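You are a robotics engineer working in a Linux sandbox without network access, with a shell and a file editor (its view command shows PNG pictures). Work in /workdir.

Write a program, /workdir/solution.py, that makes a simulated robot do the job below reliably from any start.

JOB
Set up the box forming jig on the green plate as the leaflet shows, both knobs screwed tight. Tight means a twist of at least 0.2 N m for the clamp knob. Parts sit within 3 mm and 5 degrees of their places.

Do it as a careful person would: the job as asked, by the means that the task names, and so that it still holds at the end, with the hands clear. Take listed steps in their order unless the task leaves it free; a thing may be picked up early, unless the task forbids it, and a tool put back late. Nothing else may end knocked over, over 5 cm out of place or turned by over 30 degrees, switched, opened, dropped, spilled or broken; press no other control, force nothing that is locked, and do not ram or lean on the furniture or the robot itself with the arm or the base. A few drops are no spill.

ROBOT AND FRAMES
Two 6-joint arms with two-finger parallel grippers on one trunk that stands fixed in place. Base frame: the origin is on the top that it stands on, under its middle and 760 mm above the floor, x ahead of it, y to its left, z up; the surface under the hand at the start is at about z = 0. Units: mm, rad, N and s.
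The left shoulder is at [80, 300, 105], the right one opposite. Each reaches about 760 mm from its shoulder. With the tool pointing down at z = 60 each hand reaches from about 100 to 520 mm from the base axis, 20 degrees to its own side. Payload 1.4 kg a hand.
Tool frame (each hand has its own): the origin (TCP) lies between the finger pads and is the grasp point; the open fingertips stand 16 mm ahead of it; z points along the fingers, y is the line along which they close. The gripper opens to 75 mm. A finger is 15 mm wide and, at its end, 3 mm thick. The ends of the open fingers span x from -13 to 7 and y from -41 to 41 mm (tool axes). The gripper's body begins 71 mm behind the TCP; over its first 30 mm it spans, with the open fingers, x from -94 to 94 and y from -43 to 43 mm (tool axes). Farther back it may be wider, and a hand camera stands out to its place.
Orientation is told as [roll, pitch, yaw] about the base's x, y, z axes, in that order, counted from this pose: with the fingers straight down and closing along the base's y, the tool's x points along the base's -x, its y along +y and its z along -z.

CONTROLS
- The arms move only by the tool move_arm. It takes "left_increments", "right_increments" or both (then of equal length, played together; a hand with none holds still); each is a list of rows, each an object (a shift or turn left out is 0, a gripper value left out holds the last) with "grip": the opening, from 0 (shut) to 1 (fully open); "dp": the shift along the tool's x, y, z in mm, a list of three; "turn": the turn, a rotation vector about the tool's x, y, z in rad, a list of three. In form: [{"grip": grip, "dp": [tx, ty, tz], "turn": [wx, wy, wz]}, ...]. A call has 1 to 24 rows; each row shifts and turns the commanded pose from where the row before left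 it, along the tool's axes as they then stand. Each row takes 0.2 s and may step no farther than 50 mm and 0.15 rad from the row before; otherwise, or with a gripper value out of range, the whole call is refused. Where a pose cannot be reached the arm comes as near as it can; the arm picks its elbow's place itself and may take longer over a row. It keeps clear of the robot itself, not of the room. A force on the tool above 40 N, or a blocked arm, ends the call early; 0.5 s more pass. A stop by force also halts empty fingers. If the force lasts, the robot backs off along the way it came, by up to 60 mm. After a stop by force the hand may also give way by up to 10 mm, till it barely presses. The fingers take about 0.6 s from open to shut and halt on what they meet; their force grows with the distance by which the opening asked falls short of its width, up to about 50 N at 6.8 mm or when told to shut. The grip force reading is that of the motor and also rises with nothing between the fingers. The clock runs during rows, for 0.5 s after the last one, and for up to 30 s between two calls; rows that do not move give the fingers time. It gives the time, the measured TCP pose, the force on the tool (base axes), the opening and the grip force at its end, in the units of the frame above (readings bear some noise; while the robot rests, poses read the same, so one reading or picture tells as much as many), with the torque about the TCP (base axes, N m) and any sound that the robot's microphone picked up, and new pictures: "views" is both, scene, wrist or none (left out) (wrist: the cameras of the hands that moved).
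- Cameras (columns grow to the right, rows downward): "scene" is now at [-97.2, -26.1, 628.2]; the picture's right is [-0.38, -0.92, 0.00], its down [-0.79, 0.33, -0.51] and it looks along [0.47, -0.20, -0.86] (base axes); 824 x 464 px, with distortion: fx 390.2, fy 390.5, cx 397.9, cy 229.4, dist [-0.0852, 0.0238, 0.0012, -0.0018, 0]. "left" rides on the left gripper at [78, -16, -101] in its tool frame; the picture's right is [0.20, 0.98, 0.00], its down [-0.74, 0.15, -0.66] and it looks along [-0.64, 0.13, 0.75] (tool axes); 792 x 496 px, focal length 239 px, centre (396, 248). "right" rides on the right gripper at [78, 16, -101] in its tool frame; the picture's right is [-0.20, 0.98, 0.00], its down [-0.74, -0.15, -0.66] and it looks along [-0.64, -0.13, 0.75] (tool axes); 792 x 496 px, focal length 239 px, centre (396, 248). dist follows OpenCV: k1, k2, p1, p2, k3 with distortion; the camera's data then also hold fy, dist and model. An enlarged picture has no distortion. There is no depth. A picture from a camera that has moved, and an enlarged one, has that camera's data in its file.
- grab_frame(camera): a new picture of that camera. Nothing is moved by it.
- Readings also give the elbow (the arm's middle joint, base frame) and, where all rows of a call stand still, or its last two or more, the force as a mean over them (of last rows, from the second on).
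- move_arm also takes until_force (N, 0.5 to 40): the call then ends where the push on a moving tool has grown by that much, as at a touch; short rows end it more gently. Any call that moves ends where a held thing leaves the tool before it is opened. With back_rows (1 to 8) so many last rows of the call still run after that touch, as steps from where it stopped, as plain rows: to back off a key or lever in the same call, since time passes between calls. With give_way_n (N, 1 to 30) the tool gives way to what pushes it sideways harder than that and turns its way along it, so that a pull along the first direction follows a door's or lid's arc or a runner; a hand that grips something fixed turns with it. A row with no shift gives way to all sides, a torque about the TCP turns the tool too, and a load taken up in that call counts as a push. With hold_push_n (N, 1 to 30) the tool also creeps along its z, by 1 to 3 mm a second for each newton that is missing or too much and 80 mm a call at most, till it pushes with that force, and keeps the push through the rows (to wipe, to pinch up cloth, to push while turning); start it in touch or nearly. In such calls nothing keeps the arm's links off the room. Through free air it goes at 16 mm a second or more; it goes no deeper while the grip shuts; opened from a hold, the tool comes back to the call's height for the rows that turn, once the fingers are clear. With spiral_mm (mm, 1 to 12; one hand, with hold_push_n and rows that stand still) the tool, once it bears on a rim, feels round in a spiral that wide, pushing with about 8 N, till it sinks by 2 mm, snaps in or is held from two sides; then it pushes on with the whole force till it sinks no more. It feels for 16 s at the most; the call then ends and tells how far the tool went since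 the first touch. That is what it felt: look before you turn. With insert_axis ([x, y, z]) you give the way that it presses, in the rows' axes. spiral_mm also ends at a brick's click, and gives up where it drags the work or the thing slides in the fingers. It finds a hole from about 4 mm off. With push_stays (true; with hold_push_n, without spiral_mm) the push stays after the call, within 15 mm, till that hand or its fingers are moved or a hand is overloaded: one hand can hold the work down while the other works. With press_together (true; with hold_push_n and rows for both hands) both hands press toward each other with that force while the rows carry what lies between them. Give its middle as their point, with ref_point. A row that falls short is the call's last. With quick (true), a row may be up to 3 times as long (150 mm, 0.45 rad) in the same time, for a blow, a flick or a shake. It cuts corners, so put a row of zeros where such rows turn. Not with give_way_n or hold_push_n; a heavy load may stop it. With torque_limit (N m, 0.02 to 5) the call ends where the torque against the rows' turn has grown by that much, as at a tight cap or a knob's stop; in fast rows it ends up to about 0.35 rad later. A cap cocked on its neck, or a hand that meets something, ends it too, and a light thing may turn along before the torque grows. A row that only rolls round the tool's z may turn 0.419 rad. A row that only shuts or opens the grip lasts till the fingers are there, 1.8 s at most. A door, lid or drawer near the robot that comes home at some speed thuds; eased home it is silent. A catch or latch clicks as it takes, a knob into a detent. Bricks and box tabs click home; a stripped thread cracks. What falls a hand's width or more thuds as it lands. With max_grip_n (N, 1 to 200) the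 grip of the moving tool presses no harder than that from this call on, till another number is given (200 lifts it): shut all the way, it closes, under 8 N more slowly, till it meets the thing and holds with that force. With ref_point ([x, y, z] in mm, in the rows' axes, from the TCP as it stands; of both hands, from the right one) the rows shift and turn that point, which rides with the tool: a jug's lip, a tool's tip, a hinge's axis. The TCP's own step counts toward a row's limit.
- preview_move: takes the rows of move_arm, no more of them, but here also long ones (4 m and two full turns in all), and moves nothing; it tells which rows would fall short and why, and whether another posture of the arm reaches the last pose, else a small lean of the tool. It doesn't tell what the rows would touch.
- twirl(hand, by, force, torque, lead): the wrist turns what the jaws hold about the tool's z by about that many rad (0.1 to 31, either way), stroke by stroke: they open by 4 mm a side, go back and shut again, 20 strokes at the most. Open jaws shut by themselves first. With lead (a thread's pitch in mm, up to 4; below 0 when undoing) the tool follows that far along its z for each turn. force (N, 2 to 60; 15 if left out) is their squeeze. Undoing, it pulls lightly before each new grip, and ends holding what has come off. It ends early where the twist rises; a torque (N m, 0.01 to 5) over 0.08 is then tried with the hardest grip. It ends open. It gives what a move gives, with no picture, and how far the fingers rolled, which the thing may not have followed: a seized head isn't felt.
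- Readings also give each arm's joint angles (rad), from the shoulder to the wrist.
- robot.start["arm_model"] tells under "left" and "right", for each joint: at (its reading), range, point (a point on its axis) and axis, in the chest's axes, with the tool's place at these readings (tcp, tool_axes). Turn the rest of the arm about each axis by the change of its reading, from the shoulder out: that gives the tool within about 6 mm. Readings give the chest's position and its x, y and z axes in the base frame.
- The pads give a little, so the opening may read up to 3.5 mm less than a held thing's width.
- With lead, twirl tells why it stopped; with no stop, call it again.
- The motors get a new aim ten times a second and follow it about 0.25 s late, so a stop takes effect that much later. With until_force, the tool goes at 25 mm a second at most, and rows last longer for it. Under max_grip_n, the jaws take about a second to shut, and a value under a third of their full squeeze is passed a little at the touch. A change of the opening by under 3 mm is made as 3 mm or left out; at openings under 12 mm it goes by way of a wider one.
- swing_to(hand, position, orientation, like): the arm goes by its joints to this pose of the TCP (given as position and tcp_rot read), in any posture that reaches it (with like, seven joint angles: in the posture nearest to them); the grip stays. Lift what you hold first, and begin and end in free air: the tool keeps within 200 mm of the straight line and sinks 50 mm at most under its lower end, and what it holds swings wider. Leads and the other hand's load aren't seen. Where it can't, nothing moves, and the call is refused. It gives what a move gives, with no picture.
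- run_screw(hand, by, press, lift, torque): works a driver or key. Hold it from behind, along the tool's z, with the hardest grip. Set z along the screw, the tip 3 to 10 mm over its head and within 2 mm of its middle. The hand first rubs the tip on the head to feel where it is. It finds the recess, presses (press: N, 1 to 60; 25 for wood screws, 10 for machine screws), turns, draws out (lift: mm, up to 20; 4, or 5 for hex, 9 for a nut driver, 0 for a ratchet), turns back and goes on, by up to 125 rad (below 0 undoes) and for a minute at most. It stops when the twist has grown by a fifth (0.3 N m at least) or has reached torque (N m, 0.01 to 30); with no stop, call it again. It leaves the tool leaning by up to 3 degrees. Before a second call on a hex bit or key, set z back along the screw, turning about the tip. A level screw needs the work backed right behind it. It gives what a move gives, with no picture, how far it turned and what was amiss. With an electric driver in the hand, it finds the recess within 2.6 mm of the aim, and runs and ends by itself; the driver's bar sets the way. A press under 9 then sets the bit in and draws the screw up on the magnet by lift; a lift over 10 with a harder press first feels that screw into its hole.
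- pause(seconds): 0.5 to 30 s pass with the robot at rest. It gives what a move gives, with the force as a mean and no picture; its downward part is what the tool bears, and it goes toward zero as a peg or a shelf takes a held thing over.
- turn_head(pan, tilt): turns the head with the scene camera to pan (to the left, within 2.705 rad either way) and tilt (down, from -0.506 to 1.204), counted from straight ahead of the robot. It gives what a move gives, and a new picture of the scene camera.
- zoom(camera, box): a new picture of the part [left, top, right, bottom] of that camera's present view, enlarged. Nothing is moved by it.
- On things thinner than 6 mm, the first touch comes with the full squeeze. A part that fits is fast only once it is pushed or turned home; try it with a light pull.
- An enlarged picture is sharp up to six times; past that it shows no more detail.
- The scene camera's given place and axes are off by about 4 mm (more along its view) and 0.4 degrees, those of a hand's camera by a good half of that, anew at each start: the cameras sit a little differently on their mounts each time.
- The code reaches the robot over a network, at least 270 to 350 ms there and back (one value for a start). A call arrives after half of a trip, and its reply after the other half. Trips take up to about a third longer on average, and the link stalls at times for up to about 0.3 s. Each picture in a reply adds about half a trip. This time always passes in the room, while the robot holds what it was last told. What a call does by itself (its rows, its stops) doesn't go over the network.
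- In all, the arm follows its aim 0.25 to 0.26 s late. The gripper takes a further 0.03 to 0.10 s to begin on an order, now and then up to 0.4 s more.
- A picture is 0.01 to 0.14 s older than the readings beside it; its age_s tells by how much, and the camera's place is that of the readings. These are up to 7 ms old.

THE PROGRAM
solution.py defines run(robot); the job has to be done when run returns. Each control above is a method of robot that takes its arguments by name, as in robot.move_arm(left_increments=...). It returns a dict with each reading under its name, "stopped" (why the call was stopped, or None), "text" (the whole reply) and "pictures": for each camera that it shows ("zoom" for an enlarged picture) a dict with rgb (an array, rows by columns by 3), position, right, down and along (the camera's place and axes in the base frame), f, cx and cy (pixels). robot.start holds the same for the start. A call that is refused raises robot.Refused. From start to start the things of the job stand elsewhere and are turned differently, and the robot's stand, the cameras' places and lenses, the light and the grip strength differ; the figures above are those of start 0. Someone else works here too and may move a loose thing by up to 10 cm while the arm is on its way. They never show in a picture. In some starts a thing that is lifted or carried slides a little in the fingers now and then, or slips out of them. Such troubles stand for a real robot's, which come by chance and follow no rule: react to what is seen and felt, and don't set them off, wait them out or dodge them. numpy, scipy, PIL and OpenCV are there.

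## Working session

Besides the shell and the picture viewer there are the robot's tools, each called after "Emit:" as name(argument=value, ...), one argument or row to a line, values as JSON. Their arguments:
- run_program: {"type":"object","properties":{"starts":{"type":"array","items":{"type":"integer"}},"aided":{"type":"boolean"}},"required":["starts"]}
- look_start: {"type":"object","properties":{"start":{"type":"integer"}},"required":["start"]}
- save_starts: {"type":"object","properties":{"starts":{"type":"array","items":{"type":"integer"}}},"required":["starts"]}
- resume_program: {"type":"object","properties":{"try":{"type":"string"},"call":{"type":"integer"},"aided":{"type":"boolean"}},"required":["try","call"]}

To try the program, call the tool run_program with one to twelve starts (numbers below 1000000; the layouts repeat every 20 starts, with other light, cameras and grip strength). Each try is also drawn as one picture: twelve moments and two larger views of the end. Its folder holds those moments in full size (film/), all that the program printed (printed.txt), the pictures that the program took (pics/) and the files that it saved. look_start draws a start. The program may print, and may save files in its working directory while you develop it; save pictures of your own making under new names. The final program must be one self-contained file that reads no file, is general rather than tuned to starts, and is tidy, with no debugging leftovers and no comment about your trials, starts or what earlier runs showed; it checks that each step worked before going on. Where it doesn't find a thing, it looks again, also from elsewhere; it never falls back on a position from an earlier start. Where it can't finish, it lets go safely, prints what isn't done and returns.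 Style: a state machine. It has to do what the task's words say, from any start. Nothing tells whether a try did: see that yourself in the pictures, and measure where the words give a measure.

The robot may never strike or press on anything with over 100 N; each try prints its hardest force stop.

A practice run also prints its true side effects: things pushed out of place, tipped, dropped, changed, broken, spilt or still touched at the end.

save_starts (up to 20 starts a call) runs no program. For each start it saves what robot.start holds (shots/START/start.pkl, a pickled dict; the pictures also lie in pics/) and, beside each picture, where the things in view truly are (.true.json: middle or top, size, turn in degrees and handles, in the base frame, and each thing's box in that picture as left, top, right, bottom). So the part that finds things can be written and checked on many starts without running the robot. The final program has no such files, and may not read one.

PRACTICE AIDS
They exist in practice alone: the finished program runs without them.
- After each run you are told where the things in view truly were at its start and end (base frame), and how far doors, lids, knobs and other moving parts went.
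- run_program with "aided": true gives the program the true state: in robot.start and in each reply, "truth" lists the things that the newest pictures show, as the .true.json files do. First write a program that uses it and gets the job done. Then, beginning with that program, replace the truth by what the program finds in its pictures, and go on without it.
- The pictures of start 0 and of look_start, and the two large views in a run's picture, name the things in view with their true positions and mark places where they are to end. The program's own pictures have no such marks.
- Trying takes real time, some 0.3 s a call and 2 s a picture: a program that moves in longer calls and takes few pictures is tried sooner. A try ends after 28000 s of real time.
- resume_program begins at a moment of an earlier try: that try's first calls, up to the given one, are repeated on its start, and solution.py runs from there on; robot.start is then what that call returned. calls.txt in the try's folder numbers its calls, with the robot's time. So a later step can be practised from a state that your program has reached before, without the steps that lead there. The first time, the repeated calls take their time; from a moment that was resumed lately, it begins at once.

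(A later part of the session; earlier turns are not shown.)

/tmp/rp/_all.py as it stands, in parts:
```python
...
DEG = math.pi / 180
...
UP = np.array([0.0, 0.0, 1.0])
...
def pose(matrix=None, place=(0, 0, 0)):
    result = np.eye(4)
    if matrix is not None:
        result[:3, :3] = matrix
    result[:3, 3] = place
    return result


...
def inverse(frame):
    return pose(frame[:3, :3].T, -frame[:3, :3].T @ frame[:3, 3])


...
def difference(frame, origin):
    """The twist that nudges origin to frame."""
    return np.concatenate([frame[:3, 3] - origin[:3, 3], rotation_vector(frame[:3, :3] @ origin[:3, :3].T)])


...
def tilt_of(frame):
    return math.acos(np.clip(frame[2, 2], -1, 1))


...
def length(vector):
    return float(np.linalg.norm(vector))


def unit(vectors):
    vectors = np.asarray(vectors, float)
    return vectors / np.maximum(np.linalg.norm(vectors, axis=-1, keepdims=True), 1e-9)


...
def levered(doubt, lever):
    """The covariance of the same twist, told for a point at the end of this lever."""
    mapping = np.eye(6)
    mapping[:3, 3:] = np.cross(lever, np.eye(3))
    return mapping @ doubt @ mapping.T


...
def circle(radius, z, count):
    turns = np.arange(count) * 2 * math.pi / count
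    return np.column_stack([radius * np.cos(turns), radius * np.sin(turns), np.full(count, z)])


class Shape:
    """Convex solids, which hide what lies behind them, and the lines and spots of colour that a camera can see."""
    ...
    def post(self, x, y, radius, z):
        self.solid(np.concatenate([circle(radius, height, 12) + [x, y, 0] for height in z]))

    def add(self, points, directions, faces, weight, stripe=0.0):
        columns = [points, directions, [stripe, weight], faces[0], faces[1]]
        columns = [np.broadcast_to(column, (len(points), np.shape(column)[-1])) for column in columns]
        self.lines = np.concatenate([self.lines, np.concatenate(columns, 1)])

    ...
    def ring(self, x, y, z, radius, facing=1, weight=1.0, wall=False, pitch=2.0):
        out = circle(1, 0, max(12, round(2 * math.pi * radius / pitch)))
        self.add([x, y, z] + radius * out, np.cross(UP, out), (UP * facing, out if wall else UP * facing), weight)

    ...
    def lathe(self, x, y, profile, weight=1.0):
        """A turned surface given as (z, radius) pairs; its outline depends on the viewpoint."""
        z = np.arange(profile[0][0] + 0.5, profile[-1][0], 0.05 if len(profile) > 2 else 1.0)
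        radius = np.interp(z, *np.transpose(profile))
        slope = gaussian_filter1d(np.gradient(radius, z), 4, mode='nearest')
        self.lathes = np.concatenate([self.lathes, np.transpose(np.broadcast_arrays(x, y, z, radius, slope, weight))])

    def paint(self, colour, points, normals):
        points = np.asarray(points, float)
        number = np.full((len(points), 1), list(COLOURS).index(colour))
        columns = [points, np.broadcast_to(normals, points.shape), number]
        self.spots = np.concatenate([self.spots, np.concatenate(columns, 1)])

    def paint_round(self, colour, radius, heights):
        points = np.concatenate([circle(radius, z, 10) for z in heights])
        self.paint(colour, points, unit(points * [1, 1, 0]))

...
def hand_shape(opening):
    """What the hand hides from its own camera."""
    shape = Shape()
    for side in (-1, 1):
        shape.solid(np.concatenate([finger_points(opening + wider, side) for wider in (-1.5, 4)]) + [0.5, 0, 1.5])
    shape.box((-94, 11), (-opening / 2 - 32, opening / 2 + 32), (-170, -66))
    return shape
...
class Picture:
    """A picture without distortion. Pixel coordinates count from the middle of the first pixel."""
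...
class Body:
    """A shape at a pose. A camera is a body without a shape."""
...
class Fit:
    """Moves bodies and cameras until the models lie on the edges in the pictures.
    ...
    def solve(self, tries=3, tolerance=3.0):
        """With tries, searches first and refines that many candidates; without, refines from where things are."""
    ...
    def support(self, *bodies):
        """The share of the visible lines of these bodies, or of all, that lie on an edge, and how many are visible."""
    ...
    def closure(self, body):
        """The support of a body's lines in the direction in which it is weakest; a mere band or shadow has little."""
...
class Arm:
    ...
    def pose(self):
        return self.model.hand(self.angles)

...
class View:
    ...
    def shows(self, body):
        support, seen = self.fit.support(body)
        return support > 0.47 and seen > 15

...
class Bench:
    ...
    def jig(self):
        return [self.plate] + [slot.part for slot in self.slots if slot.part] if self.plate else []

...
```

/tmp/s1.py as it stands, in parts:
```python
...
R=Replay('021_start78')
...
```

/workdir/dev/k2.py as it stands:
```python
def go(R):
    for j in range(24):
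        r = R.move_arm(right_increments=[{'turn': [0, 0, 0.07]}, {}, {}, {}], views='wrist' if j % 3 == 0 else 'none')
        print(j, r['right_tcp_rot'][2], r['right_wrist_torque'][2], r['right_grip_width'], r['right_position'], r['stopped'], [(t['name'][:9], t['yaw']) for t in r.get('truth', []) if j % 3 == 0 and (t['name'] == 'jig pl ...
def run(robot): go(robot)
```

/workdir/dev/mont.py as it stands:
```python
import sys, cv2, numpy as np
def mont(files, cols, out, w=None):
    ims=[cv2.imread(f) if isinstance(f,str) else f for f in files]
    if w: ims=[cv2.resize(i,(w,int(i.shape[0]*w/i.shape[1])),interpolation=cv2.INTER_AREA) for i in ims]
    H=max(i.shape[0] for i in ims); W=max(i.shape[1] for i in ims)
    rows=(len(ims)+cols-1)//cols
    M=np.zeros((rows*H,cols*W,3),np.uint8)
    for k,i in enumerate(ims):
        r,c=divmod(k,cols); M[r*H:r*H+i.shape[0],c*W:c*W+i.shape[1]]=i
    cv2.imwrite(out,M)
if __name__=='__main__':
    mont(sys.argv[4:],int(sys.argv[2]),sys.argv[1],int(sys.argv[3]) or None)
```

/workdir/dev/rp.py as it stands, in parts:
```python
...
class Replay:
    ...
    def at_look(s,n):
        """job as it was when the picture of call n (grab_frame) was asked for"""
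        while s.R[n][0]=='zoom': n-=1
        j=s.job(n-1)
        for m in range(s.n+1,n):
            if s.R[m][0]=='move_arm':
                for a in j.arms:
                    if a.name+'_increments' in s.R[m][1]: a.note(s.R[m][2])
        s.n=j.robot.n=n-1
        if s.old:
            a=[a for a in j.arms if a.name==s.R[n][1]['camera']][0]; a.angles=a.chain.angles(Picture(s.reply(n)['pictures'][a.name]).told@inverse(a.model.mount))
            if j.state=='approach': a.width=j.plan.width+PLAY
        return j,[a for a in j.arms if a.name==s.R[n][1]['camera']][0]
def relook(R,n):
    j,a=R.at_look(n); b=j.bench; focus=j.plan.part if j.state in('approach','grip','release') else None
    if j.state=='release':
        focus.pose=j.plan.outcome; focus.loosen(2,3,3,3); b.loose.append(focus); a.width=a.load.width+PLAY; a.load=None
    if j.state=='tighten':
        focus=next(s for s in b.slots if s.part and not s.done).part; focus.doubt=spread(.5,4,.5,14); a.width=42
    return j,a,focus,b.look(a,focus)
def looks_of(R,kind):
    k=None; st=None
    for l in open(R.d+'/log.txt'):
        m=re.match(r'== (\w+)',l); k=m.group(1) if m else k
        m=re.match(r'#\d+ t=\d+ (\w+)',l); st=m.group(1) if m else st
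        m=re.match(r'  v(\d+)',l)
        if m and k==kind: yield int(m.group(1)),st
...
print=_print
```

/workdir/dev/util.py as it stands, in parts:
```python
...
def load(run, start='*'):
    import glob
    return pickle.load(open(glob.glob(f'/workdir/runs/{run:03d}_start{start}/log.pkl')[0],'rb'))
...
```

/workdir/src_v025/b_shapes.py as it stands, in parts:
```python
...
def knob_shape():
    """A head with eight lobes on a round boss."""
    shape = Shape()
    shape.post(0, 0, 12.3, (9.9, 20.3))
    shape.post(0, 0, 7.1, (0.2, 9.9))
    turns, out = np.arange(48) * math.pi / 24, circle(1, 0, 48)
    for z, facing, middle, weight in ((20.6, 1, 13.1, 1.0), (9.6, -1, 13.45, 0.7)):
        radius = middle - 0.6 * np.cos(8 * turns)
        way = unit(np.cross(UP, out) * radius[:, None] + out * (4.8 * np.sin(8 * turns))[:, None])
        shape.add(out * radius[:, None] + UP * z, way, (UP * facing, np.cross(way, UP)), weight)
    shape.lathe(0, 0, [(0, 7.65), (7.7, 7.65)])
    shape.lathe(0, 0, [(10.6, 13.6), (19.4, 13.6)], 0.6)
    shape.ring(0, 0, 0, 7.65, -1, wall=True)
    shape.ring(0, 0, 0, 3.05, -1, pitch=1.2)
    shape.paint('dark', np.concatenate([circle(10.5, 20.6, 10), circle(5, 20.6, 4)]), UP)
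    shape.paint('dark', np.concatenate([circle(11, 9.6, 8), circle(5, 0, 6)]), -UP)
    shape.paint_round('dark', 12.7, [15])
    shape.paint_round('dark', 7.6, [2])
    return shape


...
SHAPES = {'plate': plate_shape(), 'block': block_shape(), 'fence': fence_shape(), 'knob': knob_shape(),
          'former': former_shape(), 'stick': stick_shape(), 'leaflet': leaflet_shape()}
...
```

```bash
cd /workdir; sed -n 95,335p src/c_fit.py
```

```text
        start = carry(back, eye)
        ways = carry(back, ends) - start
        for planes, middle, radius, _ in body.shape.solids:
            share = np.clip(ways @ (middle - start) / (ways * ways).sum(1), 0, 1)
            near = np.flatnonzero(np.linalg.norm(start + ways * share[:, None] - middle, axis=1) < radius)
            if len(near):
                rate = ways[near] @ planes[:, :3].T
                rate[np.abs(rate) < 1e-9] = 1e-9
                cut = -(planes[:, :3] @ start + planes[:, 3]) / rate
                enter = np.where(rate < 0, cut, 0).max(1)
                leave = np.where(rate > 0, cut, 1).min(1)
                result[near] |= enter < leave
    return result


class Sight:
    """The lines of one body that one picture should show, and the edges found near them."""

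    def __init__(self, picture, camera, body, blockers):
        self.picture, self.camera, self.body = picture, camera, body
        eye = camera.pose[:3, 3]
        lines = body.shape.lines_from(carry(inverse(body.pose), eye))
        lines = lines[(lines[:, 2] > body.shape.sunk) | (tilt_of(body.pose) > 20 * DEG)]
        local = carry(inverse(camera.pose) @ body.pose, lines[:, :3])
        lines = lines[(local[:, 2] > 25) & picture.contains(picture.project(local), 4)]
        self.lines = lines[~hidden(eye, carry(body.pose, lines[:, :3]), blockers)]
        self.weight = self.lines[:, 7]
        self.found = self.strength = self.pixels = self.normal = self.scale = self.sure = None

    def locate(self):
        """Pixels of the lines, and their rates of change with the twists of the body and of the camera."""
        world = carry(self.body.pose, self.lines[:, :3])
        axes = self.camera.pose[:3, :3]
        local = (world - self.camera.pose[:3, 3]) @ axes
        depth = np.maximum(local[:, 2], 1.0)
        rate = (axes.T[None, :2] - local[:, :2, None] / depth[:, None, None] * axes[:, 2]) \
            * (self.picture.f / depth)[:, None, None]
        rates = {}
        for mover, sign in ((self.body, 1), (self.camera, -1)):
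            lever = (world - mover.pose[:3, 3])[:, None]
            rates[mover] = sign * np.concatenate([rate, np.cross(lever, rate)], 2)
        return self.picture.project(local), rates

    def aim(self):
        self.pixels, rates = self.locate()
        rate = rates[self.body][:, :, :3]
        along = unit(np.einsum('nij,nj->ni', rate, self.lines[:, 3:6] @ self.body.pose[:3, :3].T))
        self.normal = np.stack([-along[:, 1], along[:, 0]], 1)
        self.scale = np.linalg.norm(np.einsum('ni,nij->nj', self.normal, rate), axis=1)
        return along, rate

    def measure(self, reach):
        """Finds the four strongest edges, or bright stripes, within reach pixels across each line."""
        along, rate = self.aim()
        stripe = self.lines[:, 6] > 0
        across = np.cross(self.lines[:, 3:6], UP) @ self.body.pose[:3, :3].T
        width = np.abs(np.einsum('ni,nij,nj->n', self.normal, rate, across)) * self.lines[:, 6]
        step = np.where(stripe, np.maximum(width / 2.5, 0.7), np.maximum(1.0, reach / 16))
        count = int(min(reach, 16)) + 4
        offsets = np.arange(-count, count + 1)[None] * step[:, None]
        grid = self.pixels[:, None, None] + offsets[:, :, None, None] * self.normal[:, None, None] \
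            + np.array([-1.5, 0, 1.5])[None, None, :, None] * along[:, None, None]
        patch = self.picture.sample(grid)
        profile = patch.mean(2)
        level = profile.mean(2)
        level = (level[:, :-6] + level[:, 6:]) / 2 + 25
        change = np.linalg.norm(profile[:, 4:-2] - profile[:, 2:-4], axis=2) / level
        sideways = np.linalg.norm(patch[:, 3:-3, 2] - patch[:, 3:-3, 0], axis=2) / level * 0.67
        white = profile.min(2)
        glare = stripe & (np.median(white, axis=1) > 150)
        self.weight = self.lines[:, 7] * ~glare
        ridge = (white[:, 2:-4] + white[:, 3:-3] + white[:, 4:-2]) / 3
        response = np.where(stripe[:, None], (ridge - (white[:, :-6] + white[:, 6:]) / 2) / level, change)
        clean = np.where(stripe[:, None], (ridge - np.maximum(white[:, :-6], white[:, 6:])) / level - 0.04,
                         change - 0.8 * sideways)
        before, middle, after = response[:, :-2], response[:, 1:-1], response[:, 2:]
        power = np.where((middle >= before) & (middle > after), np.maximum(clean[:, 1:-1] - 0.025, 0), 0)
        fine = 0.5 * (before - after) / np.minimum(before - 2 * middle + after, -1e-6)
        place = offsets[:, 4:-4] + np.clip(fine, -0.5, 0.5) * step[:, None]
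        best = np.argsort(-power, axis=1)[:, :4]
        power = np.take_along_axis(power, best, 1)
        self.found = np.take_along_axis(place, best, 1)
        self.strength = power / (power + 0.08)

    def match(self, pixels, tolerance):
        """For each line: how far its edge lies across it, how sure that edge is, and the noise, in pixels."""
        noise = np.hypot(0.5, 0.22 * self.scale)
        gap = self.found - ((pixels - self.pixels) * self.normal).sum(1)[:, None]
        votes = self.strength * np.exp(-0.5 * gap ** 2 / (tolerance ** 2 + noise ** 2)[:, None])
        total = votes.sum(1) + 1e-9
        return (votes * gap).sum(1) / total, total / (total + 0.15), noise


class Fit:
    """Moves bodies and cameras until the models lie on the edges in the pictures.

    doubts gives the covariance of each pose that may move. Blockers only hide things, riders do so from the camera.
    """

    def __init__(self, views, bodies, doubts, blockers=(), riders=()):
        self.views, self.bodies, self.blockers, self.riders = views, list(bodies), list(blockers), riders
        self.free, self.origin = list(doubts), [body.pose for body in doubts]
        self.prior = np.linalg.inv(block_diag(*doubts.values()))
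        self.information, self.sights, self.score = self.prior, [], 0.0

    def sight_all(self):
        self.sights = []
        for picture, camera in self.views:
            riding = [Body(rider.shape, camera.pose @ rider.pose) for rider in self.riders]
            for body in self.bodies:
                sight = Sight(picture, camera, body, self.bodies + self.blockers + riding)
                if len(sight.lines):
                    self.sights.append(sight)

    def jacobian(self, sight):
        pixels, rates = sight.locate()
        blank = np.zeros((len(pixels), 2, 6))
        return pixels, np.concatenate([rates.get(body, blank) for body in self.free], 2)

    def place(self, twists):
        for body, origin, twist in zip(self.free, self.origin, twists.reshape(-1, 6)):
            body.pose = nudged(origin, twist)

    def twists(self):
        return np.concatenate([difference(body.pose, origin) for body, origin in zip(self.free, self.origin)])

    def search(self, keep):
        """Rough search through the whole doubt; gives the best few twists that differ clearly."""
        random = np.random.default_rng(0)
        root = np.linalg.cholesky(np.linalg.inv(self.prior))
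        share = max(1, sum(len(sight.lines) for sight in self.sights) // 260)
        terms = []
        for sight in self.sights:
            sight.aim()
            pixels, rates = self.jacobian(sight)
            heading = np.arctan2(sight.normal[:, 1], sight.normal[:, 0])
            bins = np.round(heading / (math.pi / 8)).astype(int) % 8
            terms.append((sight.picture, pixels[::share], rates[::share] @ root, bins[::share], sight.weight[::share]))
        rates = np.concatenate([term[2] for term in terms])
        metric = np.einsum('nij,nik->jk', rates, rates) / len(rates)
        sizes, modes = np.linalg.eigh(metric)
        sizes = np.sqrt(np.maximum(sizes, 1e-9))
        shrink = int(np.clip(sizes[-1] // 14, 1, 4))

        def merit(samples, blur):
            total = np.zeros(len(samples))
            for picture, pixels, rate, bins, weight in terms:
                maps = picture.edge_distances(shrink)
                moved = (pixels[None] + (samples @ modes.T @ rate.reshape(-1, len(sizes)).T)
                         .reshape(len(samples), -1, 2)) / shrink + 0.5
                column = np.clip(moved[..., 0].astype(int), 0, maps.shape[2] - 1)
                row = np.clip(moved[..., 1].astype(int), 0, maps.shape[1] - 1)
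                total += (1 / (1 + (maps[bins[None], row, column] * (shrink / 4 / blur)) ** 2)) @ weight
            return total / sum(term[4].sum() for term in terms) - 0.004 * (samples ** 2).sum(1)

        def leaders(samples, merits, count, apart):
            chosen = []
            for i in np.argsort(-merits)[:400]:
                if all(length((samples[i] - samples[j]) * sizes) > apart for j in chosen):
                    chosen.append(i)
                    if len(chosen) == count:
                        break
            return samples[chosen]

        blur = max(2.0, sizes[-1] / 5)
        samples = random.standard_normal((3000, len(sizes))) * np.where(sizes > blur, 1.3, 0.5)
        best = leaders(samples, merit(samples, blur), 12, 2 * blur)
        for _ in range(5):
            jitter = np.minimum(0.6, 0.8 * blur / sizes)
            samples = best[:, None] + random.standard_normal((len(best), 90, len(sizes))) * jitter
            samples[:, 0] = best
            blur = max(1.5 * shrink, blur * 0.7)
            merits = merit(samples.reshape(-1, len(sizes)), blur).reshape(len(best), -1)
            best = samples[np.arange(len(best)), merits.argmax(1)]
        return leaders(best, merits.max(1), keep, 3 * blur) @ modes.T @ root.T, 2.0 * shrink

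    def refine(self, tolerance):
        for stage in (tolerance, tolerance / 2, tolerance / 5):
            self.sight_all()
            for sight in self.sights:
                sight.measure(3 * stage + 4)
            for narrowing in (1.0, 0.8, 0.6, 0.4):
                self.information, pull = self.prior.copy(), -self.prior @ self.twists()
                self.score = 0.0
                for sight in self.sights:
                    pixels, rates = self.jacobian(sight)
                    gap, sure, noise = sight.match(pixels, stage * narrowing)
                    rows = np.einsum('ni,nij->nj', sight.normal, rates)
                    weight = sight.weight * sure / (noise ** 2 + 0.3 * (stage * narrowing) ** 2) / 4
                    self.information += rows.T @ (rows * weight[:, None])
                    pull += rows.T @ (weight * gap)
                    self.score += (sight.weight * (sure - 0.25)).sum()
                self.place(self.twists() + np.linalg.solve(self.information, pull))
        twists = self.twists()
        self.score -= twists @ self.prior @ twists

    def solve(self, tries=3, tolerance=3.0):
        """With tries, searches first and refines that many candidates; without, refines from where things are."""
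        self.sight_all()
        starts = [self.twists()]
        if tries and self.sights:
            starts, tolerance = self.search(tries)
        results = []
        for start in starts:
            self.place(start)
            self.refine(tolerance)
            results.append((self.score, self.twists(), self.information, self.sights))
        self.score, twists, self.information, self.sights = max(results, key=lambda result: result[0])
        self.place(twists)
        for sight in self.sights:
            sight.sure = sight.match(sight.locate()[0], 0.5)[1]
        return self

    def support(self, *bodies):
        """The share of the visible lines of these bodies, or of all, that lie on an edge, and how many are visible."""
        found = total = 0.0
        for sight in self.sights:
            if sight.body in bodies or not bodies:
                found += (sight.weight * sight.sure).sum()
                total += sight.weight.sum()
        return found / max(total, 1e-9), total

    def surplus(self):
        """How far the lines that lie on an edge outweigh those that do not."""
        support, seen = self.support()
        return (support - 0.52) * seen

    def closure(self, body):
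        """The support of a body's lines in the direction in which it is weakest; a mere band or shadow has little."""
        found, total = np.zeros((2, 2)), np.eye(2) * 0.5
        for sight in self.sights:
            if sight.body is body:
                found += (sight.normal.T * sight.weight * sight.sure) @ sight.normal
                total += (sight.normal.T * sight.weight) @ sight.normal
        return eigh(found, total)[0][0]

    def covariance(self, body):
        i = 6 * self.free.index(body)
        return np.linalg.inv(self.information)[i:i + 6, i:i + 6]
```

```bash
cd /workdir; cat > /tmp/kset.py <<'E'
exec(open('/workdir/dev/rp.py').read())
S=[]
for d in sorted(glob.glob('/workdir/runs/02[3456]_*')):
    run=os.path.basename(d); R=Replay(run); last=None
    ns=[(n,st) for n,st in looks_of(R,'knob') if st=='aim']
    cnt={}
    for n,st in ns:
        try: j,a=R.at_look(n)
        except Exception as e: continue
        if not a.load or 'zoom' not in R.R[n][2].get('pictures',{}): continue
        key=tuple(np.round(a.load.taken[:3,3],3)); cnt[key]=cnt.get(key,0)+1
        if cnt[key]>2 or j.plan.tries or not j.plan.slot: continue
        S.append((run,n,R.R[n][2]['pictures']['zoom'],a.model.lens(),a.width,a.load.taken,cnt[key]))
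pickle.dump(S,open('/workdir/out/kset.pkl','wb')); print(len(S))
E
python3 /tmp/kset.py
cat > dev/kvar.py <<'E'
exec(open('/workdir/dev/rp.py').read())
S=pickle.load(open('/workdir/out/kset.pkl','rb'))
def knob3(inner=None,zi=21.0,wi=1.0,Rt=13.1,zt=20.6,Rl=13.45,zl=9.6,A=0.6):
    shape = Shape()
    shape.post(0, 0, 12.3, (9.9, 20.3)); shape.post(0, 0, 7.1, (0.2, 9.9))
    turns, out = np.arange(48) * math.pi / 24, circle(1, 0, 48)
    def rim(z,middle,weight,faces):
        radius = middle - A * np.cos(8 * turns)
        way = unit(np.cross(UP, out) * radius[:, None] + out * (8*A * np.sin(8 * turns))[:, None])
        shape.add(out * radius[:, None] + UP * z, way, faces(np.cross(way, UP)), weight)
    rim(zl,Rl,0.7,lambda s:(-UP,s))
    if inner is None: rim(zt,Rt,1.0,lambda s:(UP,s))
    else:
        rim(zt,Rt,1.0,lambda s:(-UP,-s))
        if wi: rim(zi,inner,wi,lambda s:(s,s))
    shape.lathe(0, 0, [(0, 7.65), (7.7, 7.65)]); shape.lathe(0, 0, [(10.6, 13.6), (19.4, 13.6)], 0.6)
    shape.ring(0, 0, 0, 7.65, -1, wall=True); shape.ring(0, 0, 0, 3.05, -1, pitch=1.2)
    shape.paint('dark', np.concatenate([circle(10.5, 20.6, 10), circle(5, 20.6, 4)]), UP)
    shape.paint('dark', np.concatenate([circle(11, 9.6, 8), circle(5, 0, 6)]), -UP)
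    shape.paint_round('dark', 12.7, [15]); shape.paint_round('dark', 7.6, [2])
    return shape
P={}
def pic_of(e):
    return Picture({**e[2],'rgb':cv2.imread(e[2]['file'])[...,::-1].copy()})
def fit_of(e,pic,shape,slide,swing):
    lens=Body(None,e[3]); riders=[Body(hand_shape(e[4]), inverse(lens.pose))]
    body=Body(shape,e[5]); doubt=np.diag(np.array([slide,1.2,slide,0.7*DEG,swing*DEG,5*DEG])**2)
    return Fit([(pic,lens)],[body],{body:levered(doubt,e[5][:3,3])},(),riders).solve(6)
def study(variants,subset):
    res={k:[] for k in variants}
    for e in subset:
        pic=pic_of(e)
        for k,shape in variants.items():
            row=[]
            for slide,swing in ((2.5,.7),(6,12)):
                f=fit_of(e,pic,shape,slide,swing); b=f.bodies[0]; d=difference(b.pose,e[5])
                row+=[f.closure(b),d[0],d[1],d[2],d[4]/DEG]
            res[k].append(row)
    for k,r in res.items():
        r=np.array(r); md=np.median(r,0); sd=1.48*np.median(abs(r-md),0)
        print('%-14s narrow clo %.2f (p10 %.2f) x %.2f±%.2f y %.2f±%.2f z %.2f±%.2f | wide clo %.2f pitch %.1f±%.1f >3: %.2f adopt %.2f'%(k,md[0],np.percentile(r[:,0],10),md[1],sd[1],md[2],sd[2],md[3],sd[3],md[5],md[9],sd[9],(abs(r[:,9])>3).mean(),((r[:,0]<=.65)&(r[:,5]>r[:,0]+.1)).mean()))
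    return res
E
cat > /tmp/k1.py <<'E'
exec(open('/workdir/dev/kvar.py').read())
sub=[e for e in S if e[6]==1]; print(len(sub))
study({'now':knob3(),'none':knob3(12,wi=0),'in12.4':knob3(12.4),'in12.0':knob3(12.0),'in11.6':knob3(11.6)},sub)
E
time python3 /tmp/k1.py
```

```text
134
67
now            narrow clo 0.61 (p10 0.53) x -0.04±0.53 y 0.18±0.25 z 0.67±0.86 | wide clo 0.64 pitch 4.5±2.4 >3: 0.60 adopt 0.09
none           narrow clo 0.71 (p10 0.64) x -0.03±0.47 y 0.18±0.21 z 0.61±0.86 | wide clo 0.69 pitch 2.3±1.4 >3: 0.30 adopt 0.01
in12.4         narrow clo 0.68 (p10 0.62) x -0.10±0.48 y 0.17±0.24 z 0.73±0.85 | wide clo 0.69 pitch 1.9±0.6 >3: 0.07 adopt 0.01
in12.0         narrow clo 0.67 (p10 0.62) x -0.02±0.48 y 0.18±0.21 z 0.55±0.83 | wide clo 0.67 pitch 0.5±0.5 >3: 0.03 adopt 0.00
in11.6         narrow clo 0.65 (p10 0.58) x 0.10±0.51 y 0.21±0.19 z 0.43±0.91 | wide clo 0.66 pitch -0.8±0.5 >3: 0.06 adopt 0.01
real	0m31.905s
user	1m2.033s
sys	0m0.299s
```

```bash
cd /workdir; ls -lt dev | head -30; ls -lt /tmp/*.py | head -30; cat > /tmp/k1.py <<'E'
exec(open('/workdir/dev/kvar.py').read())
sub=S
r=study({'in11.9':knob3(11.9),'w.6':knob3(11.9,wi=.6),'z20.8':knob3(12.05,zi=20.8),'Rt13.3':knob3(11.9,Rt=13.3),'Rt12.9':knob3(11.9,Rt=12.9),'Rl13.3':knob3(11.9,Rl=13.3),'Rl13.6':knob3(11.9,Rl=13.6),'A.5':knob3(11.9,A=.5),'A.7':knob3(11.9,A=.7)},sub)
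for e,row in zip(sub,r['in11.9']):
    if abs(row[9])>2.5 or row[0]<.55: print(e[0],e[1],np.round(row,2))
E
time python3 /tmp/k1.py
```

```text
total 352
-rw-r--r-- 1 agent agent   2449 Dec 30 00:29 kvar.py
-rw-r--r-- 1 agent agent   2167 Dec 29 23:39 faults.py
-rw-r--r-- 1 agent agent   1107 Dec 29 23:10 chaos.py
-rw-r--r-- 1 agent agent   6793 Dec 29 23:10 dev.py
-rw-r--r-- 1 agent agent   4309 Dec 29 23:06 rp.py
-rw-r--r-- 1 agent agent   1770 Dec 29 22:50 knobfit.py
-rw-r--r-- 1 agent agent    633 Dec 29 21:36 calls.py
-rwxr-xr-x 1 agent agent    495 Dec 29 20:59 sum.sh
-rw-r--r-- 1 agent agent   3720 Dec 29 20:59 f3.py
-rw-r--r-- 1 agent agent   1057 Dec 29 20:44 exp7.py
-rw-r--r-- 1 agent agent   1445 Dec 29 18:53 p1.py
-rw-r--r-- 1 agent agent   1008 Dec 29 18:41 exp6.py
-rw-r--r-- 1 agent agent    190 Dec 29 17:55 t8.py
-rw-r--r-- 1 agent agent   1449 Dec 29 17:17 f5.py
-rw-r--r-- 1 agent agent    990 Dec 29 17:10 f4.py
-rw-r--r-- 1 agent agent    577 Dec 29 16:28 k2.py
-rw-r--r-- 1 agent agent   1869 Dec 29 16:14 k1.py
-rw-r--r-- 1 agent agent    463 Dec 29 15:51 m.py
-rw-r--r-- 1 agent agent   3928 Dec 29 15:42 exp5.py
-rw-r--r-- 1 agent agent    574 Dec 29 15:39 logw.py
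-rw-r--r-- 1 agent agent   1108 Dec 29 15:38 exp4.py
-rw-r--r-- 1 agent agent   2232 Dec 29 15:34 f1.py
-rw-r--r-- 1 agent agent    503 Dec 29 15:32 f2.py
-rw-r--r-- 1 agent agent   2053 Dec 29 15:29 col.py
-rw-r--r-- 1 agent agent   1628 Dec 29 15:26 exp3.py
-rw-r--r-- 1 agent agent   1231 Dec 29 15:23 e5.py
-rw-r--r-- 1 agent agent   3404 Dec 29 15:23 old_arm.py
-rw-r--r-- 1 agent agent    258 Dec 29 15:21 e4.py
-rw-r--r-- 1 agent agent    383 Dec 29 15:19 e3.py
-rw-r--r-- 1 agent agent    201 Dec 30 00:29 /tmp/k1.py
-rw-r--r-- 1 agent agent    704 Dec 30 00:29 /tmp/kset.py
-rw-r--r-- 1 agent agent   1414 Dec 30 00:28 /tmp/m.py
-rw-r--r-- 1 agent agent    842 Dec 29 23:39 /tmp/u9.py
-rw-r--r-- 1 agent agent   1041 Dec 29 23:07 /tmp/u8.py
-rw-r--r-- 1 agent agent    640 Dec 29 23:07 /tmp/u7.py
-rw-r--r-- 1 agent agent    770 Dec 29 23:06 /tmp/u6.py
-rw-r--r-- 1 agent agent   1287 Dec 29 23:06 /tmp/u5.py
-rw-r--r-- 1 agent agent    659 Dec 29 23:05 /tmp/u4.py
-rw-r--r-- 1 agent agent   1247 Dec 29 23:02 /tmp/u3.py
-rw-r--r-- 1 agent agent   1698 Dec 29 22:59 /tmp/u2.py
-rw-r--r-- 1 agent agent    533 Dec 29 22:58 /tmp/u1.py
-rw-r--r-- 1 agent agent    982 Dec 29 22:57 /tmp/q4.py
-rw-r--r-- 1 agent agent   1267 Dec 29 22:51 /tmp/k3.py
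-rw-r--r-- 1 agent agent   1213 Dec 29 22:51 /tmp/k2.py
-rw-r--r-- 1 agent agent    508 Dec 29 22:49 /tmp/q9.py
-rw-r--r-- 1 agent agent    921 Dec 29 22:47 /tmp/q8.py
-rw-r--r-- 1 agent agent    785 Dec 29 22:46 /tmp/q7.py
-rw-r--r-- 1 agent agent   1597 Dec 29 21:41 /tmp/q6.py
-rw-r--r-- 1 agent agent   1534 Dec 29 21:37 /tmp/q5.py
-rw-r--r-- 1 agent agent    633 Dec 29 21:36 /tmp/q3.py
-rw-r--r-- 1 agent agent   1148 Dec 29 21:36 /tmp/q2.py
-rw-r--r-- 1 agent agent    513 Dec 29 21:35 /tmp/q1.py
-rw-r--r-- 1 agent agent    848 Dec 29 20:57 /tmp/c8.py
-rw-r--r-- 1 agent agent   1027 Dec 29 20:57 /tmp/c7.py
-rw-r--r-- 1 agent agent    551 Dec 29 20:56 /tmp/c6.py
-rw-r--r-- 1 agent agent   1411 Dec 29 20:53 /tmp/c5.py
-rw-r--r-- 1 agent agent   1552 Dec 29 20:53 /tmp/c4.py
-rw-r--r-- 1 agent agent    792 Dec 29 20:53 /tmp/c3.py
-rw-r--r-- 1 agent agent    605 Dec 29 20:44 /tmp/c2.py
in11.9         narrow clo 0.67 (p10 0.60) x 0.02±0.49 y 0.20±0.23 z 0.57±0.83 | wide clo 0.67 pitch 0.3±0.5 >3: 0.07 adopt 0.02
w.6            narrow clo 0.68 (p10 0.63) x 0.01±0.52 y 0.20±0.23 z 0.54±0.88 | wide clo 0.68 pitch 0.4±0.6 >3: 0.04 adopt 0.01
z20.8          narrow clo 0.67 (p10 0.61) x -0.07±0.46 y 0.19±0.23 z 0.64±0.84 | wide clo 0.67 pitch 1.2±0.6 >3: 0.07 adopt 0.02
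Rt13.3         narrow clo 0.66 (p10 0.59) x -0.30±0.51 y 0.13±0.22 z 1.16±0.89 | wide clo 0.67 pitch 0.4±0.5 >3: 0.07 adopt 0.04
Rt12.9         narrow clo 0.67 (p10 0.61) x 0.34±0.48 y 0.27±0.22 z -0.04±0.83 | wide clo 0.68 pitch 0.1±0.5 >3: 0.07 adopt 0.02
Rl13.3         narrow clo 0.68 (p10 0.62) x 0.30±0.49 y 0.25±0.23 z 0.26±0.85 | wide clo 0.69 pitch 0.5±0.6 >3: 0.07 adopt 0.01
Rl13.6         narrow clo 0.65 (p10 0.60) x -0.27±0.46 y 0.14±0.22 z 0.82±0.88 | wide clo 0.66 pitch -0.0±0.5 >3: 0.10 adopt 0.04
A.5            narrow clo 0.66 (p10 0.61) x 0.04±0.49 y 0.20±0.25 z 0.57±0.89 | wide clo 0.66 pitch 0.2±0.5 >3: 0.07 adopt 0.01
A.7            narrow clo 0.66 (p10 0.61) x 0.03±0.45 y 0.19±0.21 z 0.52±0.86 | wide clo 0.67 pitch 0.3±0.5 >3: 0.07 adopt 0.04
023_start80 303 [0.6 1.6 0.1 0.5 0.1 0.7 1.9 0.1 1.2 7.2]
024_start104 395 [ 0.6 -2.4  0.7  4.3  0.2  0.6 -1.9  0.4  4.8  4.7]
024_start104 400 [ 0.6 -2.3  0.6  4.2  0.1  0.5 -1.1  0.2  4.3  6.6]
024_start111 261 [ 0.4 -3.   0.3 -0.5 -0.1  0.4 -7.9  0.5  7.4  0.5]
024_start111 267 [ 0.5 -2.7  0.5 -1.1  0.1  0.5 -2.6  0.5 -1.3 -0.3]
025_start124 339 [ 0.7 -0.2  0.3  0.9 -0.2  0.7 -1.4  0.1  1.6 -3.2]
025_start124 347 [ 0.7 -0.3  0.3  1.  -0.1  0.7 -2.   0.1  2.  -4.5]
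025_start133 378 [ 0.7  0.   0.   0.8 -0.2  0.7 -0.8 -0.   1.  -3.5]
025_start133 385 [ 0.6  0.2  0.   0.6 -0.3  0.7 -0.6 -0.   0.8 -3.3]
026_start121 480 [0.6 1.6 0.6 0.7 0.8 0.7 2.6 0.3 0.9 9.2]
026_start121 510 [ 0.7 -0.5  0.3  1.3  1.   0.7  0.   0.4  1.1  2.5]
026_start126 238 [ 0.6  0.5 -0.   0.8  0.2  0.6  2.5  0.3 -0.6  4.7]
026_start132 314 [0.6 2.1 0.7 0.5 0.2 0.7 2.2 0.5 1.2 5.7]
real	1m47.315s
user	3m30.717s
sys	0m0.307s
```

```bash
cd /workdir; cat /tmp/k2.py; echo ------; cat /tmp/u3.py; echo ------; cat dev/f3.py; echo -----; cat /tmp/u5.py
```

```text
exec(open('/workdir/dev/knobfit.py').read())
data=pickle.load(open('/tmp/knobdata.pkl','rb')); V=[]
for run,n,rgb,f,c,cam,bp,hp,w in data:
    pic=Picture({'rgb':rgb,'f':f,'cx':c[0]+.5,'cy':c[1]+.5,'right':cam[:3,0],'down':cam[:3,1],'along':cam[:3,2],'position':cam[:3,3]})
    V.append([n,pic,Body(None,cam),bp,Body(hand_shape(w),hp)])
def ev(P,keep=False):
    S=knob2(**P); t=[]
    for v in V:
        if v[0] in(385,388,499): continue
        b=Body(S,v[3]); f=Fit([(v[1],v[2])],[b],{b:doubt_of('knob',v[3],3,4,4,6)},[v[4]]).solve(0)
        tot=0
        for s in f.sights:
            px=s.locate()[0]; gap=s.found-((px-s.pixels)*s.normal).sum(1)[:,None]
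            tot=((s.strength*np.exp(-.5*(gap/1.2)**2)).max(1)*s.weight).sum()/s.weight.sum()
        t.append(tot)
        if keep: v[3]=b.pose
    return np.mean(t)
P=dict(rb=7.3,zl=9.0,R=12.92,A=0.6,rh=3.0,Rt=12.92,z0=0.0,Rs=13.2,zb=8.5)
for it in range(3):
    ev(P,True)
    for k,st in(('rb',.2),('zl',.4),('R',.2),('A',.1),('rh',.2),('z0',.3),('Rs',.2),('Rt',.15),('zb',.7)):
        r=[ev({**P,k:P[k]+i*st}) for i in(-2,-1,0,1,2)]; P[k]=round(P[k]+(np.argmax(r)-2)*st,2)
        if it==2: print(k,P[k],np.round(np.array(r)*100,1))
    print(P)
------
exec(open('/workdir/dev/rp.py').read())
os.makedirs('/tmp/rp/p%s'%sys.argv[1],exist_ok=True); os.chdir('/tmp/rp/p%s'%sys.argv[1])
def truth(L):
    d=json.load(open('/workdir/shots/%d/pics/000_scene.true.json'%L))['things']
    return d
for d in sorted(glob.glob('/workdir/runs/02[0-4]_*'))[int(sys.argv[1])::2]:
    if '022_' in d: continue
    R=Replay(os.path.basename(d)); j=R.job(0,'survey')
    n=min(k for k,v in R.R.items() if v[0]=='turn_head'); R.n=n-1
    for m in range(1,n):
        for a in j.arms:
            if a.name+'_increments' in R.R[m][1]: a.note(R.R[m][2])
    t0=time.time()
    try: j.bench.survey(0)
    except Exception as e: print(d,repr(e)); continue
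    b=j.bench; L=open('log.txt').read(); os.remove('log.txt')
    old=[l for l in open(d+'/log.txt') if re.match(r'  s\d+',l)][0]
    f=lambda s:re.findall(r'knob (\[.*?\] t\d+ q[\d.]+)',s)
    T=[t for t in truth(int(d.split('start')[-1])%20) if t['name']=='jig plate'][0]
    print(d[-8:],'%.0fs'%(time.time()-t0),'plate err',b.plate.pose[:2,3]-T['centre'][:2],'%.1f'%(wrap(yaw_of(b.plate.pose)-T['yaw']*DEG)/DEG),len(b.fixed),[k for k in PINCHES if b.missing(k)],*f(L),'OLD',*[x.split('] ')[1] for x in f(old)],'minq',min(re.findall(r' q([\d.]+)',L)),flush=True)
------
from util import *
import time, json, glob
globals().update(src())
np.set_printoptions(linewidth=220,suppress=True,precision=2)
KIND={'jig plate':'plate','corner block':'block','side fence':'fence','former block':'former','clamp knob':'knob','creasing stick':'stick'}
PER={'plate':360,'block':360,'fence':180,'former':180,'knob':1e-3,'stick':1e-3}
LQ=[]; _find=Finder.find
def find(self,kind,*a,**k):
    r=_find(self,kind,*a,**k)
    if kind=='leaflet': LQ.append(0)
    return r
Finder.find=find
def pic(f):
    d=json.load(open(f[:-3]+'json')); d['rgb']=cv2.imread(f)[...,::-1].copy(); return d
class Fake:
    def __init__(s,d,st):
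        s.start=pickle.load(open(f'/workdir/shots/{st%20}/start.pkl','rb'))
        s.files=[f for f in sorted(glob.glob(d+'/pics/*.png'),key=lambda f:int(f.split('/')[-1].split('_')[0])) if '/000_' not in f]
    def turn_head(s,**k): return {'pictures':{'scene':pic(s.files.pop(0))}}
    def zoom(s,**k): return {'pictures':{'zoom':pic(s.files.pop(0))}}
def truth(st):
    T=json.load(open(glob.glob(f'/workdir/shots/{st%20}/pics/*scene*.true.json')[0])); T=T if isinstance(T,list) else T['things']
    for f in glob.glob(f'/workdir/shots/{st%20}/pics/*.true.json'):
        U=json.load(open(f)); T+=[u for u in (U if isinstance(U,list) else U['things']) if not any(u['centre']==t['centre'] for t in T)]
    return T
def setup(d):
    st=int(d.split('start')[-1]); R=Fake(d,st); arms=[Arm(R,h) for h in HANDS]
    for a in arms: a.angles=a.model.angles(flat(*a.chain.foot,a.outward*88*DEG)@pose(rotation([0,-25*DEG,0])@DOWN,[390,0,190]))
    B=Bench(R,arms); keep=[]
    sc=B.scene
    B.scene=lambda n:(keep.append(sc(n)),keep[-1])[1]
    return st,B,keep
def one(d,show=None,quiet=False):
    st,B,keep=setup(d); t0=time.time(); B.survey(0); F=keep[0]; tr=truth(st)
    line=f'{st} {time.time()-t0:.0f}s leaflet '+str([(b.pose[:2,3].round(),round(yaw_of(b.pose)/DEG),LQ[-1]) for b in B.fixed[1:]]).replace('array','')
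    for kind in PER:
        bs=[B.plate] if kind=='plate' else [p for p in B.loose if p.kind==kind]
        line+=' '+kind[:2].upper()+(' MISSING' if kind!='plate' and B.missing(kind) else '')
        for b in bs:
            c=carry(b.pose,(b.shape.corners.min(0)+b.shape.corners.max(0))/2); T=[t for t in tr if KIND.get(t['name'])==kind]
            q=getattr(b,'quality',1)
            if not T: line+=f' ?q{q:.2f}{c.round()}'; continue
            t=min(T,key=lambda t:length(c-t['centre'])); e=c-t['centre']; y=wrap(yaw_of(b.pose)/DEG-t['yaw'],PER[kind]); dt=tilt_of(b.pose)/DEG-t['tilt']
            bad=40>length(e[:2])>13 or abs(e[2])>9 or abs(y)>6 or abs(dt)>6
            line+=f' {q:.2f}'[1:].replace('0.','.') + (f"!!{e.round(0)} y{y:.0f} t{tilt_of(b.pose)/DEG:.0f}/{t['tilt']} " if bad else '')
    print(line,flush=True)
    if show:
        f=Fit([(F.picture,F.camera)],B.jig()+B.loose+B.fixed[1:],{F.camera:spread(.01,.01,.001,.001)}).solve(0)
        im=draw(f)[0]; return cv2.resize(im,None,fx=show,fy=show,interpolation=cv2.INTER_AREA)
if __name__=='__main__':
    ims=[one(d,0.38) for p in sys.argv[1:] for d in sorted(glob.glob('/workdir/runs/%s*'%p))]
    w=max(i.shape[1] for i in ims); h=max(i.shape[0] for i in ims)
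    mont([cv2.copyMakeBorder(i,0,h-i.shape[0],0,w-i.shape[1],0) for i in ims[:8]],2,'/workdir/out/a.png')
def falses(d):
    st,B,keep=setup(d); B.survey(0); F=keep[0]; g=Terrain(B.jig(),floor=0); out=[]
    F.LIKELY={k:0 for k in F.LIKELY}
    for kind in ('former','stick','block','fence','knob'):
        t=time.time(); r=F.find(kind,1,None,g); out.append('%s %.2f %s t%.0f %.0fs'%(kind,F.qualities[0],r[0][:3,3].round(),tilt_of(r[0])/DEG,time.time()-t) if r else kind+' none')
    print('  false',st,*out,flush=True)
-----
exec(open('/workdir/dev/rp.py').read())
os.makedirs('/tmp/rp/p%s'%sys.argv[1],exist_ok=True); os.chdir('/tmp/rp/p%s'%sys.argv[1])
Bench.spot=lambda *a:None; Bench.fill_slots=lambda *a:None; Bench.clear_slots=lambda *a:None
def goto(R,j,n0):
    n=min(k for k,v in R.R.items() if v[0]=='turn_head' and k>n0); R.n=j.robot.n=n-1
    for m in range(n0+1,n):
        for a in j.arms:
            if a.name+'_increments' in R.R[m][1]: a.note(R.R[m][2])
    return R.R[n][1]
for d in sorted(glob.glob('/workdir/runs/02[134]_*'))[int(sys.argv[1])::2]:
    R=Replay(os.path.basename(d)); j=R.job(0,'survey'); goto(R,j,0); j.bench.fixed.append(j.bench.fixed[0]); j.bench.survey(0); b=j.bench
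    T=[t for t in json.load(open('/workdir/shots/%d/pics/000_scene.true.json'%(int(d.split('start')[-1])%20)))['things'] if t['name']=='jig plate'][0]
    out=[d[-8:],'err',b.plate.pose[:2,3]-T['centre'][:2]]
    for c in [c for c in R.cks() if c[2] in('inspect','survey') and c[0]>0][-1:]:
        k=R.job(c[0],c[2])
        try: kw=goto(R,k,c[0])
        except ValueError: continue
        k.bench.mount=b.mount; k.bench.move_jig(b.plate.pose); f=k.bench.scene(0); seen=k.bench.jig_near(f)
        out+=[c[0],c[2],None if seen is None else dg(difference(seen,b.plate.pose))]
    print(*out,flush=True)
```

```bash
cd /workdir; rm -rf src_v026; cp -r src src_v026; python3 - <<'E'
p='/workdir/src/b_shapes.py'; s=open(p).read()
old=s[s.index('    """A head with eight lobes on a round boss."""'):s.index('    shape.lathe(0, 0, [(0, 7.65)')]
new='''    """A head with eight lobes on a round boss. Its top edge is rounded: on the near side, the flat top's rim shows."""
    shape = Shape()
    shape.post(0, 0, 12.3, (9.9, 20.3))
    shape.post(0, 0, 7.1, (0.2, 9.9))
    turns, out = np.arange(48) * math.pi / 24, circle(1, 0, 48)
    for z, middle, weight, up, near in ((21, 11.9, 0.6, 0, 1), (20.6, 13.1, 1.0, -1, -1), (9.6, 13.45, 0.7, -1, 1)):
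        radius = middle - 0.6 * np.cos(8 * turns)
        way = unit(np.cross(UP, out) * radius[:, None] + out * (4.8 * np.sin(8 * turns))[:, None])
        shape.add(out * radius[:, None] + UP * z, way, (UP * up, np.cross(way, UP) * near), weight)
'''
open(p,'w').write(s.replace(old,new))
E
cat > /tmp/k5.py <<'E'
exec(open('/workdir/dev/kvar.py').read())
os.makedirs('/tmp/rp/p%s'%sys.argv[1],exist_ok=True); os.chdir('/tmp/rp/p%s'%sys.argv[1])
NEW=SHAPES['knob']; OLD=knob3(); out=[]
def swap(j,shape):
    SHAPES['knob']=shape
    for p in j.bench.loose+j.bench.jig()+([j.plan.part] if j.plan else []):
        if getattr(p,'kind','')=='knob': p.shape=shape
_at=Replay.at_look
for d in sorted(glob.glob('/workdir/runs/02[456]_*'))[int(sys.argv[1])::2]:
    run=os.path.basename(d); R=Replay(run); seen={}
    for n,st in looks_of(R,'knob'):
        if st not in('approach','grip','release','tighten'): continue
        seen[st]=seen.get(st,0)+1
        if st=='tighten' and seen[st]%5!=1: continue
        row=[run,n,st]
        try:
            for shape in (OLD,NEW):
                def at(s,n):
                    j,a=_at(s,n); swap(j,shape); return j,a
                Replay.at_look=at
                j,a,focus,v=relook(R,n)
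                row.append((v.fit.support(focus)[0],v.fit.closure(focus),focus.pose.copy()))
        except Exception as e: continue
        out.append(row)
pickle.dump(out,open('/tmp/k5_%s.pkl'%sys.argv[1],'wb'))
E
export OMP_NUM_THREADS=1 OPENBLAS_NUM_THREADS=1; (python3 /tmp/k5.py 0 & sleep 2; python3 /tmp/k5.py 1; wait)
cat > /tmp/k6.py <<'E'
exec(open('/workdir/dev/rp.py').read())
out=sum((pickle.load(open('/tmp/k5_%d.pkl'%i,'rb')) for i in(0,1)),[])
for st in('approach','grip','release','tighten'):
    for lying in(0,1):
        r=[o for o in out if o[2]==st and (tilt_of(o[3][2])>20*DEG)==lying]
        if not r: continue
        a=np.array([[o[3][0],o[3][1],o[4][0],o[4][1],*(o[4][2][:3,3]-o[3][2][:3,3]),tilt_of(o[3][2])/DEG,tilt_of(o[4][2])/DEG] for o in r])
        print(st,lying,len(r),'median',np.round(np.median(a,0),2).tolist(),'p5',np.round(np.percentile(a[:,:4],5,0),2).tolist())
for o in out:
    if o[4][1]<o[3][1]-.06 or length(o[4][2][:3,3]-o[3][2][:3,3])>2.5 or abs(tilt_of(o[4][2])-tilt_of(o[3][2]))>5*DEG: print(o[:3],'%.2f %.2f -> %.2f %.2f'%(o[3][0],o[3][1],o[4][0],o[4][1]),o[3][2][:3,3],o[4][2][:3,3],round(tilt_of(o[3][2])/DEG),round(tilt_of(o[4][2])/DEG))
E
python3 /tmp/k6.py
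```

```text
approach 0 62 median [0.77, 0.74, 0.78, 0.76, -0.36, -0.05, 0.9, 0.0, 0.0] p5 [0.72, 0.67, 0.74, 0.68]
approach 1 16 median [0.69, 0.64, 0.68, 0.63, 0.21, 0.02, 0.23, 90.0, 90.0] p5 [0.41, 0.22, 0.45, 0.25]
grip 0 54 median [0.73, 0.71, 0.74, 0.72, -0.1, 0.04, 0.13, 0.0, 0.0] p5 [0.68, 0.65, 0.7, 0.67]
grip 1 6 median [0.74, 0.72, 0.7, 0.67, 0.08, 0.02, -0.02, 90.0, 90.0] p5 [0.69, 0.61, 0.63, 0.55]
release 0 52 median [0.75, 0.72, 0.77, 0.74, -0.23, -0.01, 0.54, 0.0, 0.0] p5 [0.72, 0.66, 0.74, 0.7]
release 1 2 median [0.72, 0.67, 0.7, 0.63, -0.04, 0.04, 0.16, 90.0, 90.0] p5 [0.71, 0.65, 0.69, 0.62]
tighten 0 45 median [0.69, 0.66, 0.72, 0.69, -0.01, 0.26, -0.41, 0.0, 0.0] p5 [0.65, 0.61, 0.68, 0.66]
['024_start104', 388, 'grip'] 0.80 0.77 -> 0.72 0.70 [ 254.1 -159.    24.8] [ 254.1 -158.5   25.5] 116 116
['024_start104', 491, 'approach'] 0.51 0.16 -> 0.50 0.28 [381.9 287.3  28.6] [383.3 287.3  25.7] 90 90
['024_start104', 514, 'approach'] 0.66 0.60 -> 0.72 0.70 [223.6 -73.7  18.9] [223.4 -75.3  22.2] 90 90
['024_start104', 558, 'approach'] 0.57 0.47 -> 0.63 0.51 [225.  -76.   18.8] [236.5 -97.8  27. ] 77 111
['024_start104', 591, 'approach'] 0.46 0.38 -> 0.42 0.36 [179.8 242.    6.8] [181.3 238.9  18.7] 30 98
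['024_start104', 624, 'approach'] 0.52 0.38 -> 0.51 0.26 [217.6 285.5  22.2] [221.8 285.4  22.3] 90 90
['025_start122', 372, 'release'] 0.73 0.69 -> 0.70 0.62 [ 292.7 -200.    23.7] [ 292.8 -200.1   23.4] 90 90
['025_start137', 394, 'approach'] 0.79 0.76 -> 0.69 0.65 [289.7  -6.4  23.1] [290.   -6.   23.1] 90 90
['025_start137', 398, 'grip'] 0.79 0.75 -> 0.61 0.54 [289.4  -6.7  22.6] [290.   -6.6  22.4] 90 90
['025_start137', 418, 'release'] 0.80 0.79 -> 0.77 0.74 [287.7  -0.4  12.7] [287.8  -1.1  10.1] 0 0
['026_start129', 204, 'approach'] 0.42 0.33 -> 0.46 0.36 [ 200.1 -310.8   16.4] [ 238.6 -286.3    5.1] 27 25
```

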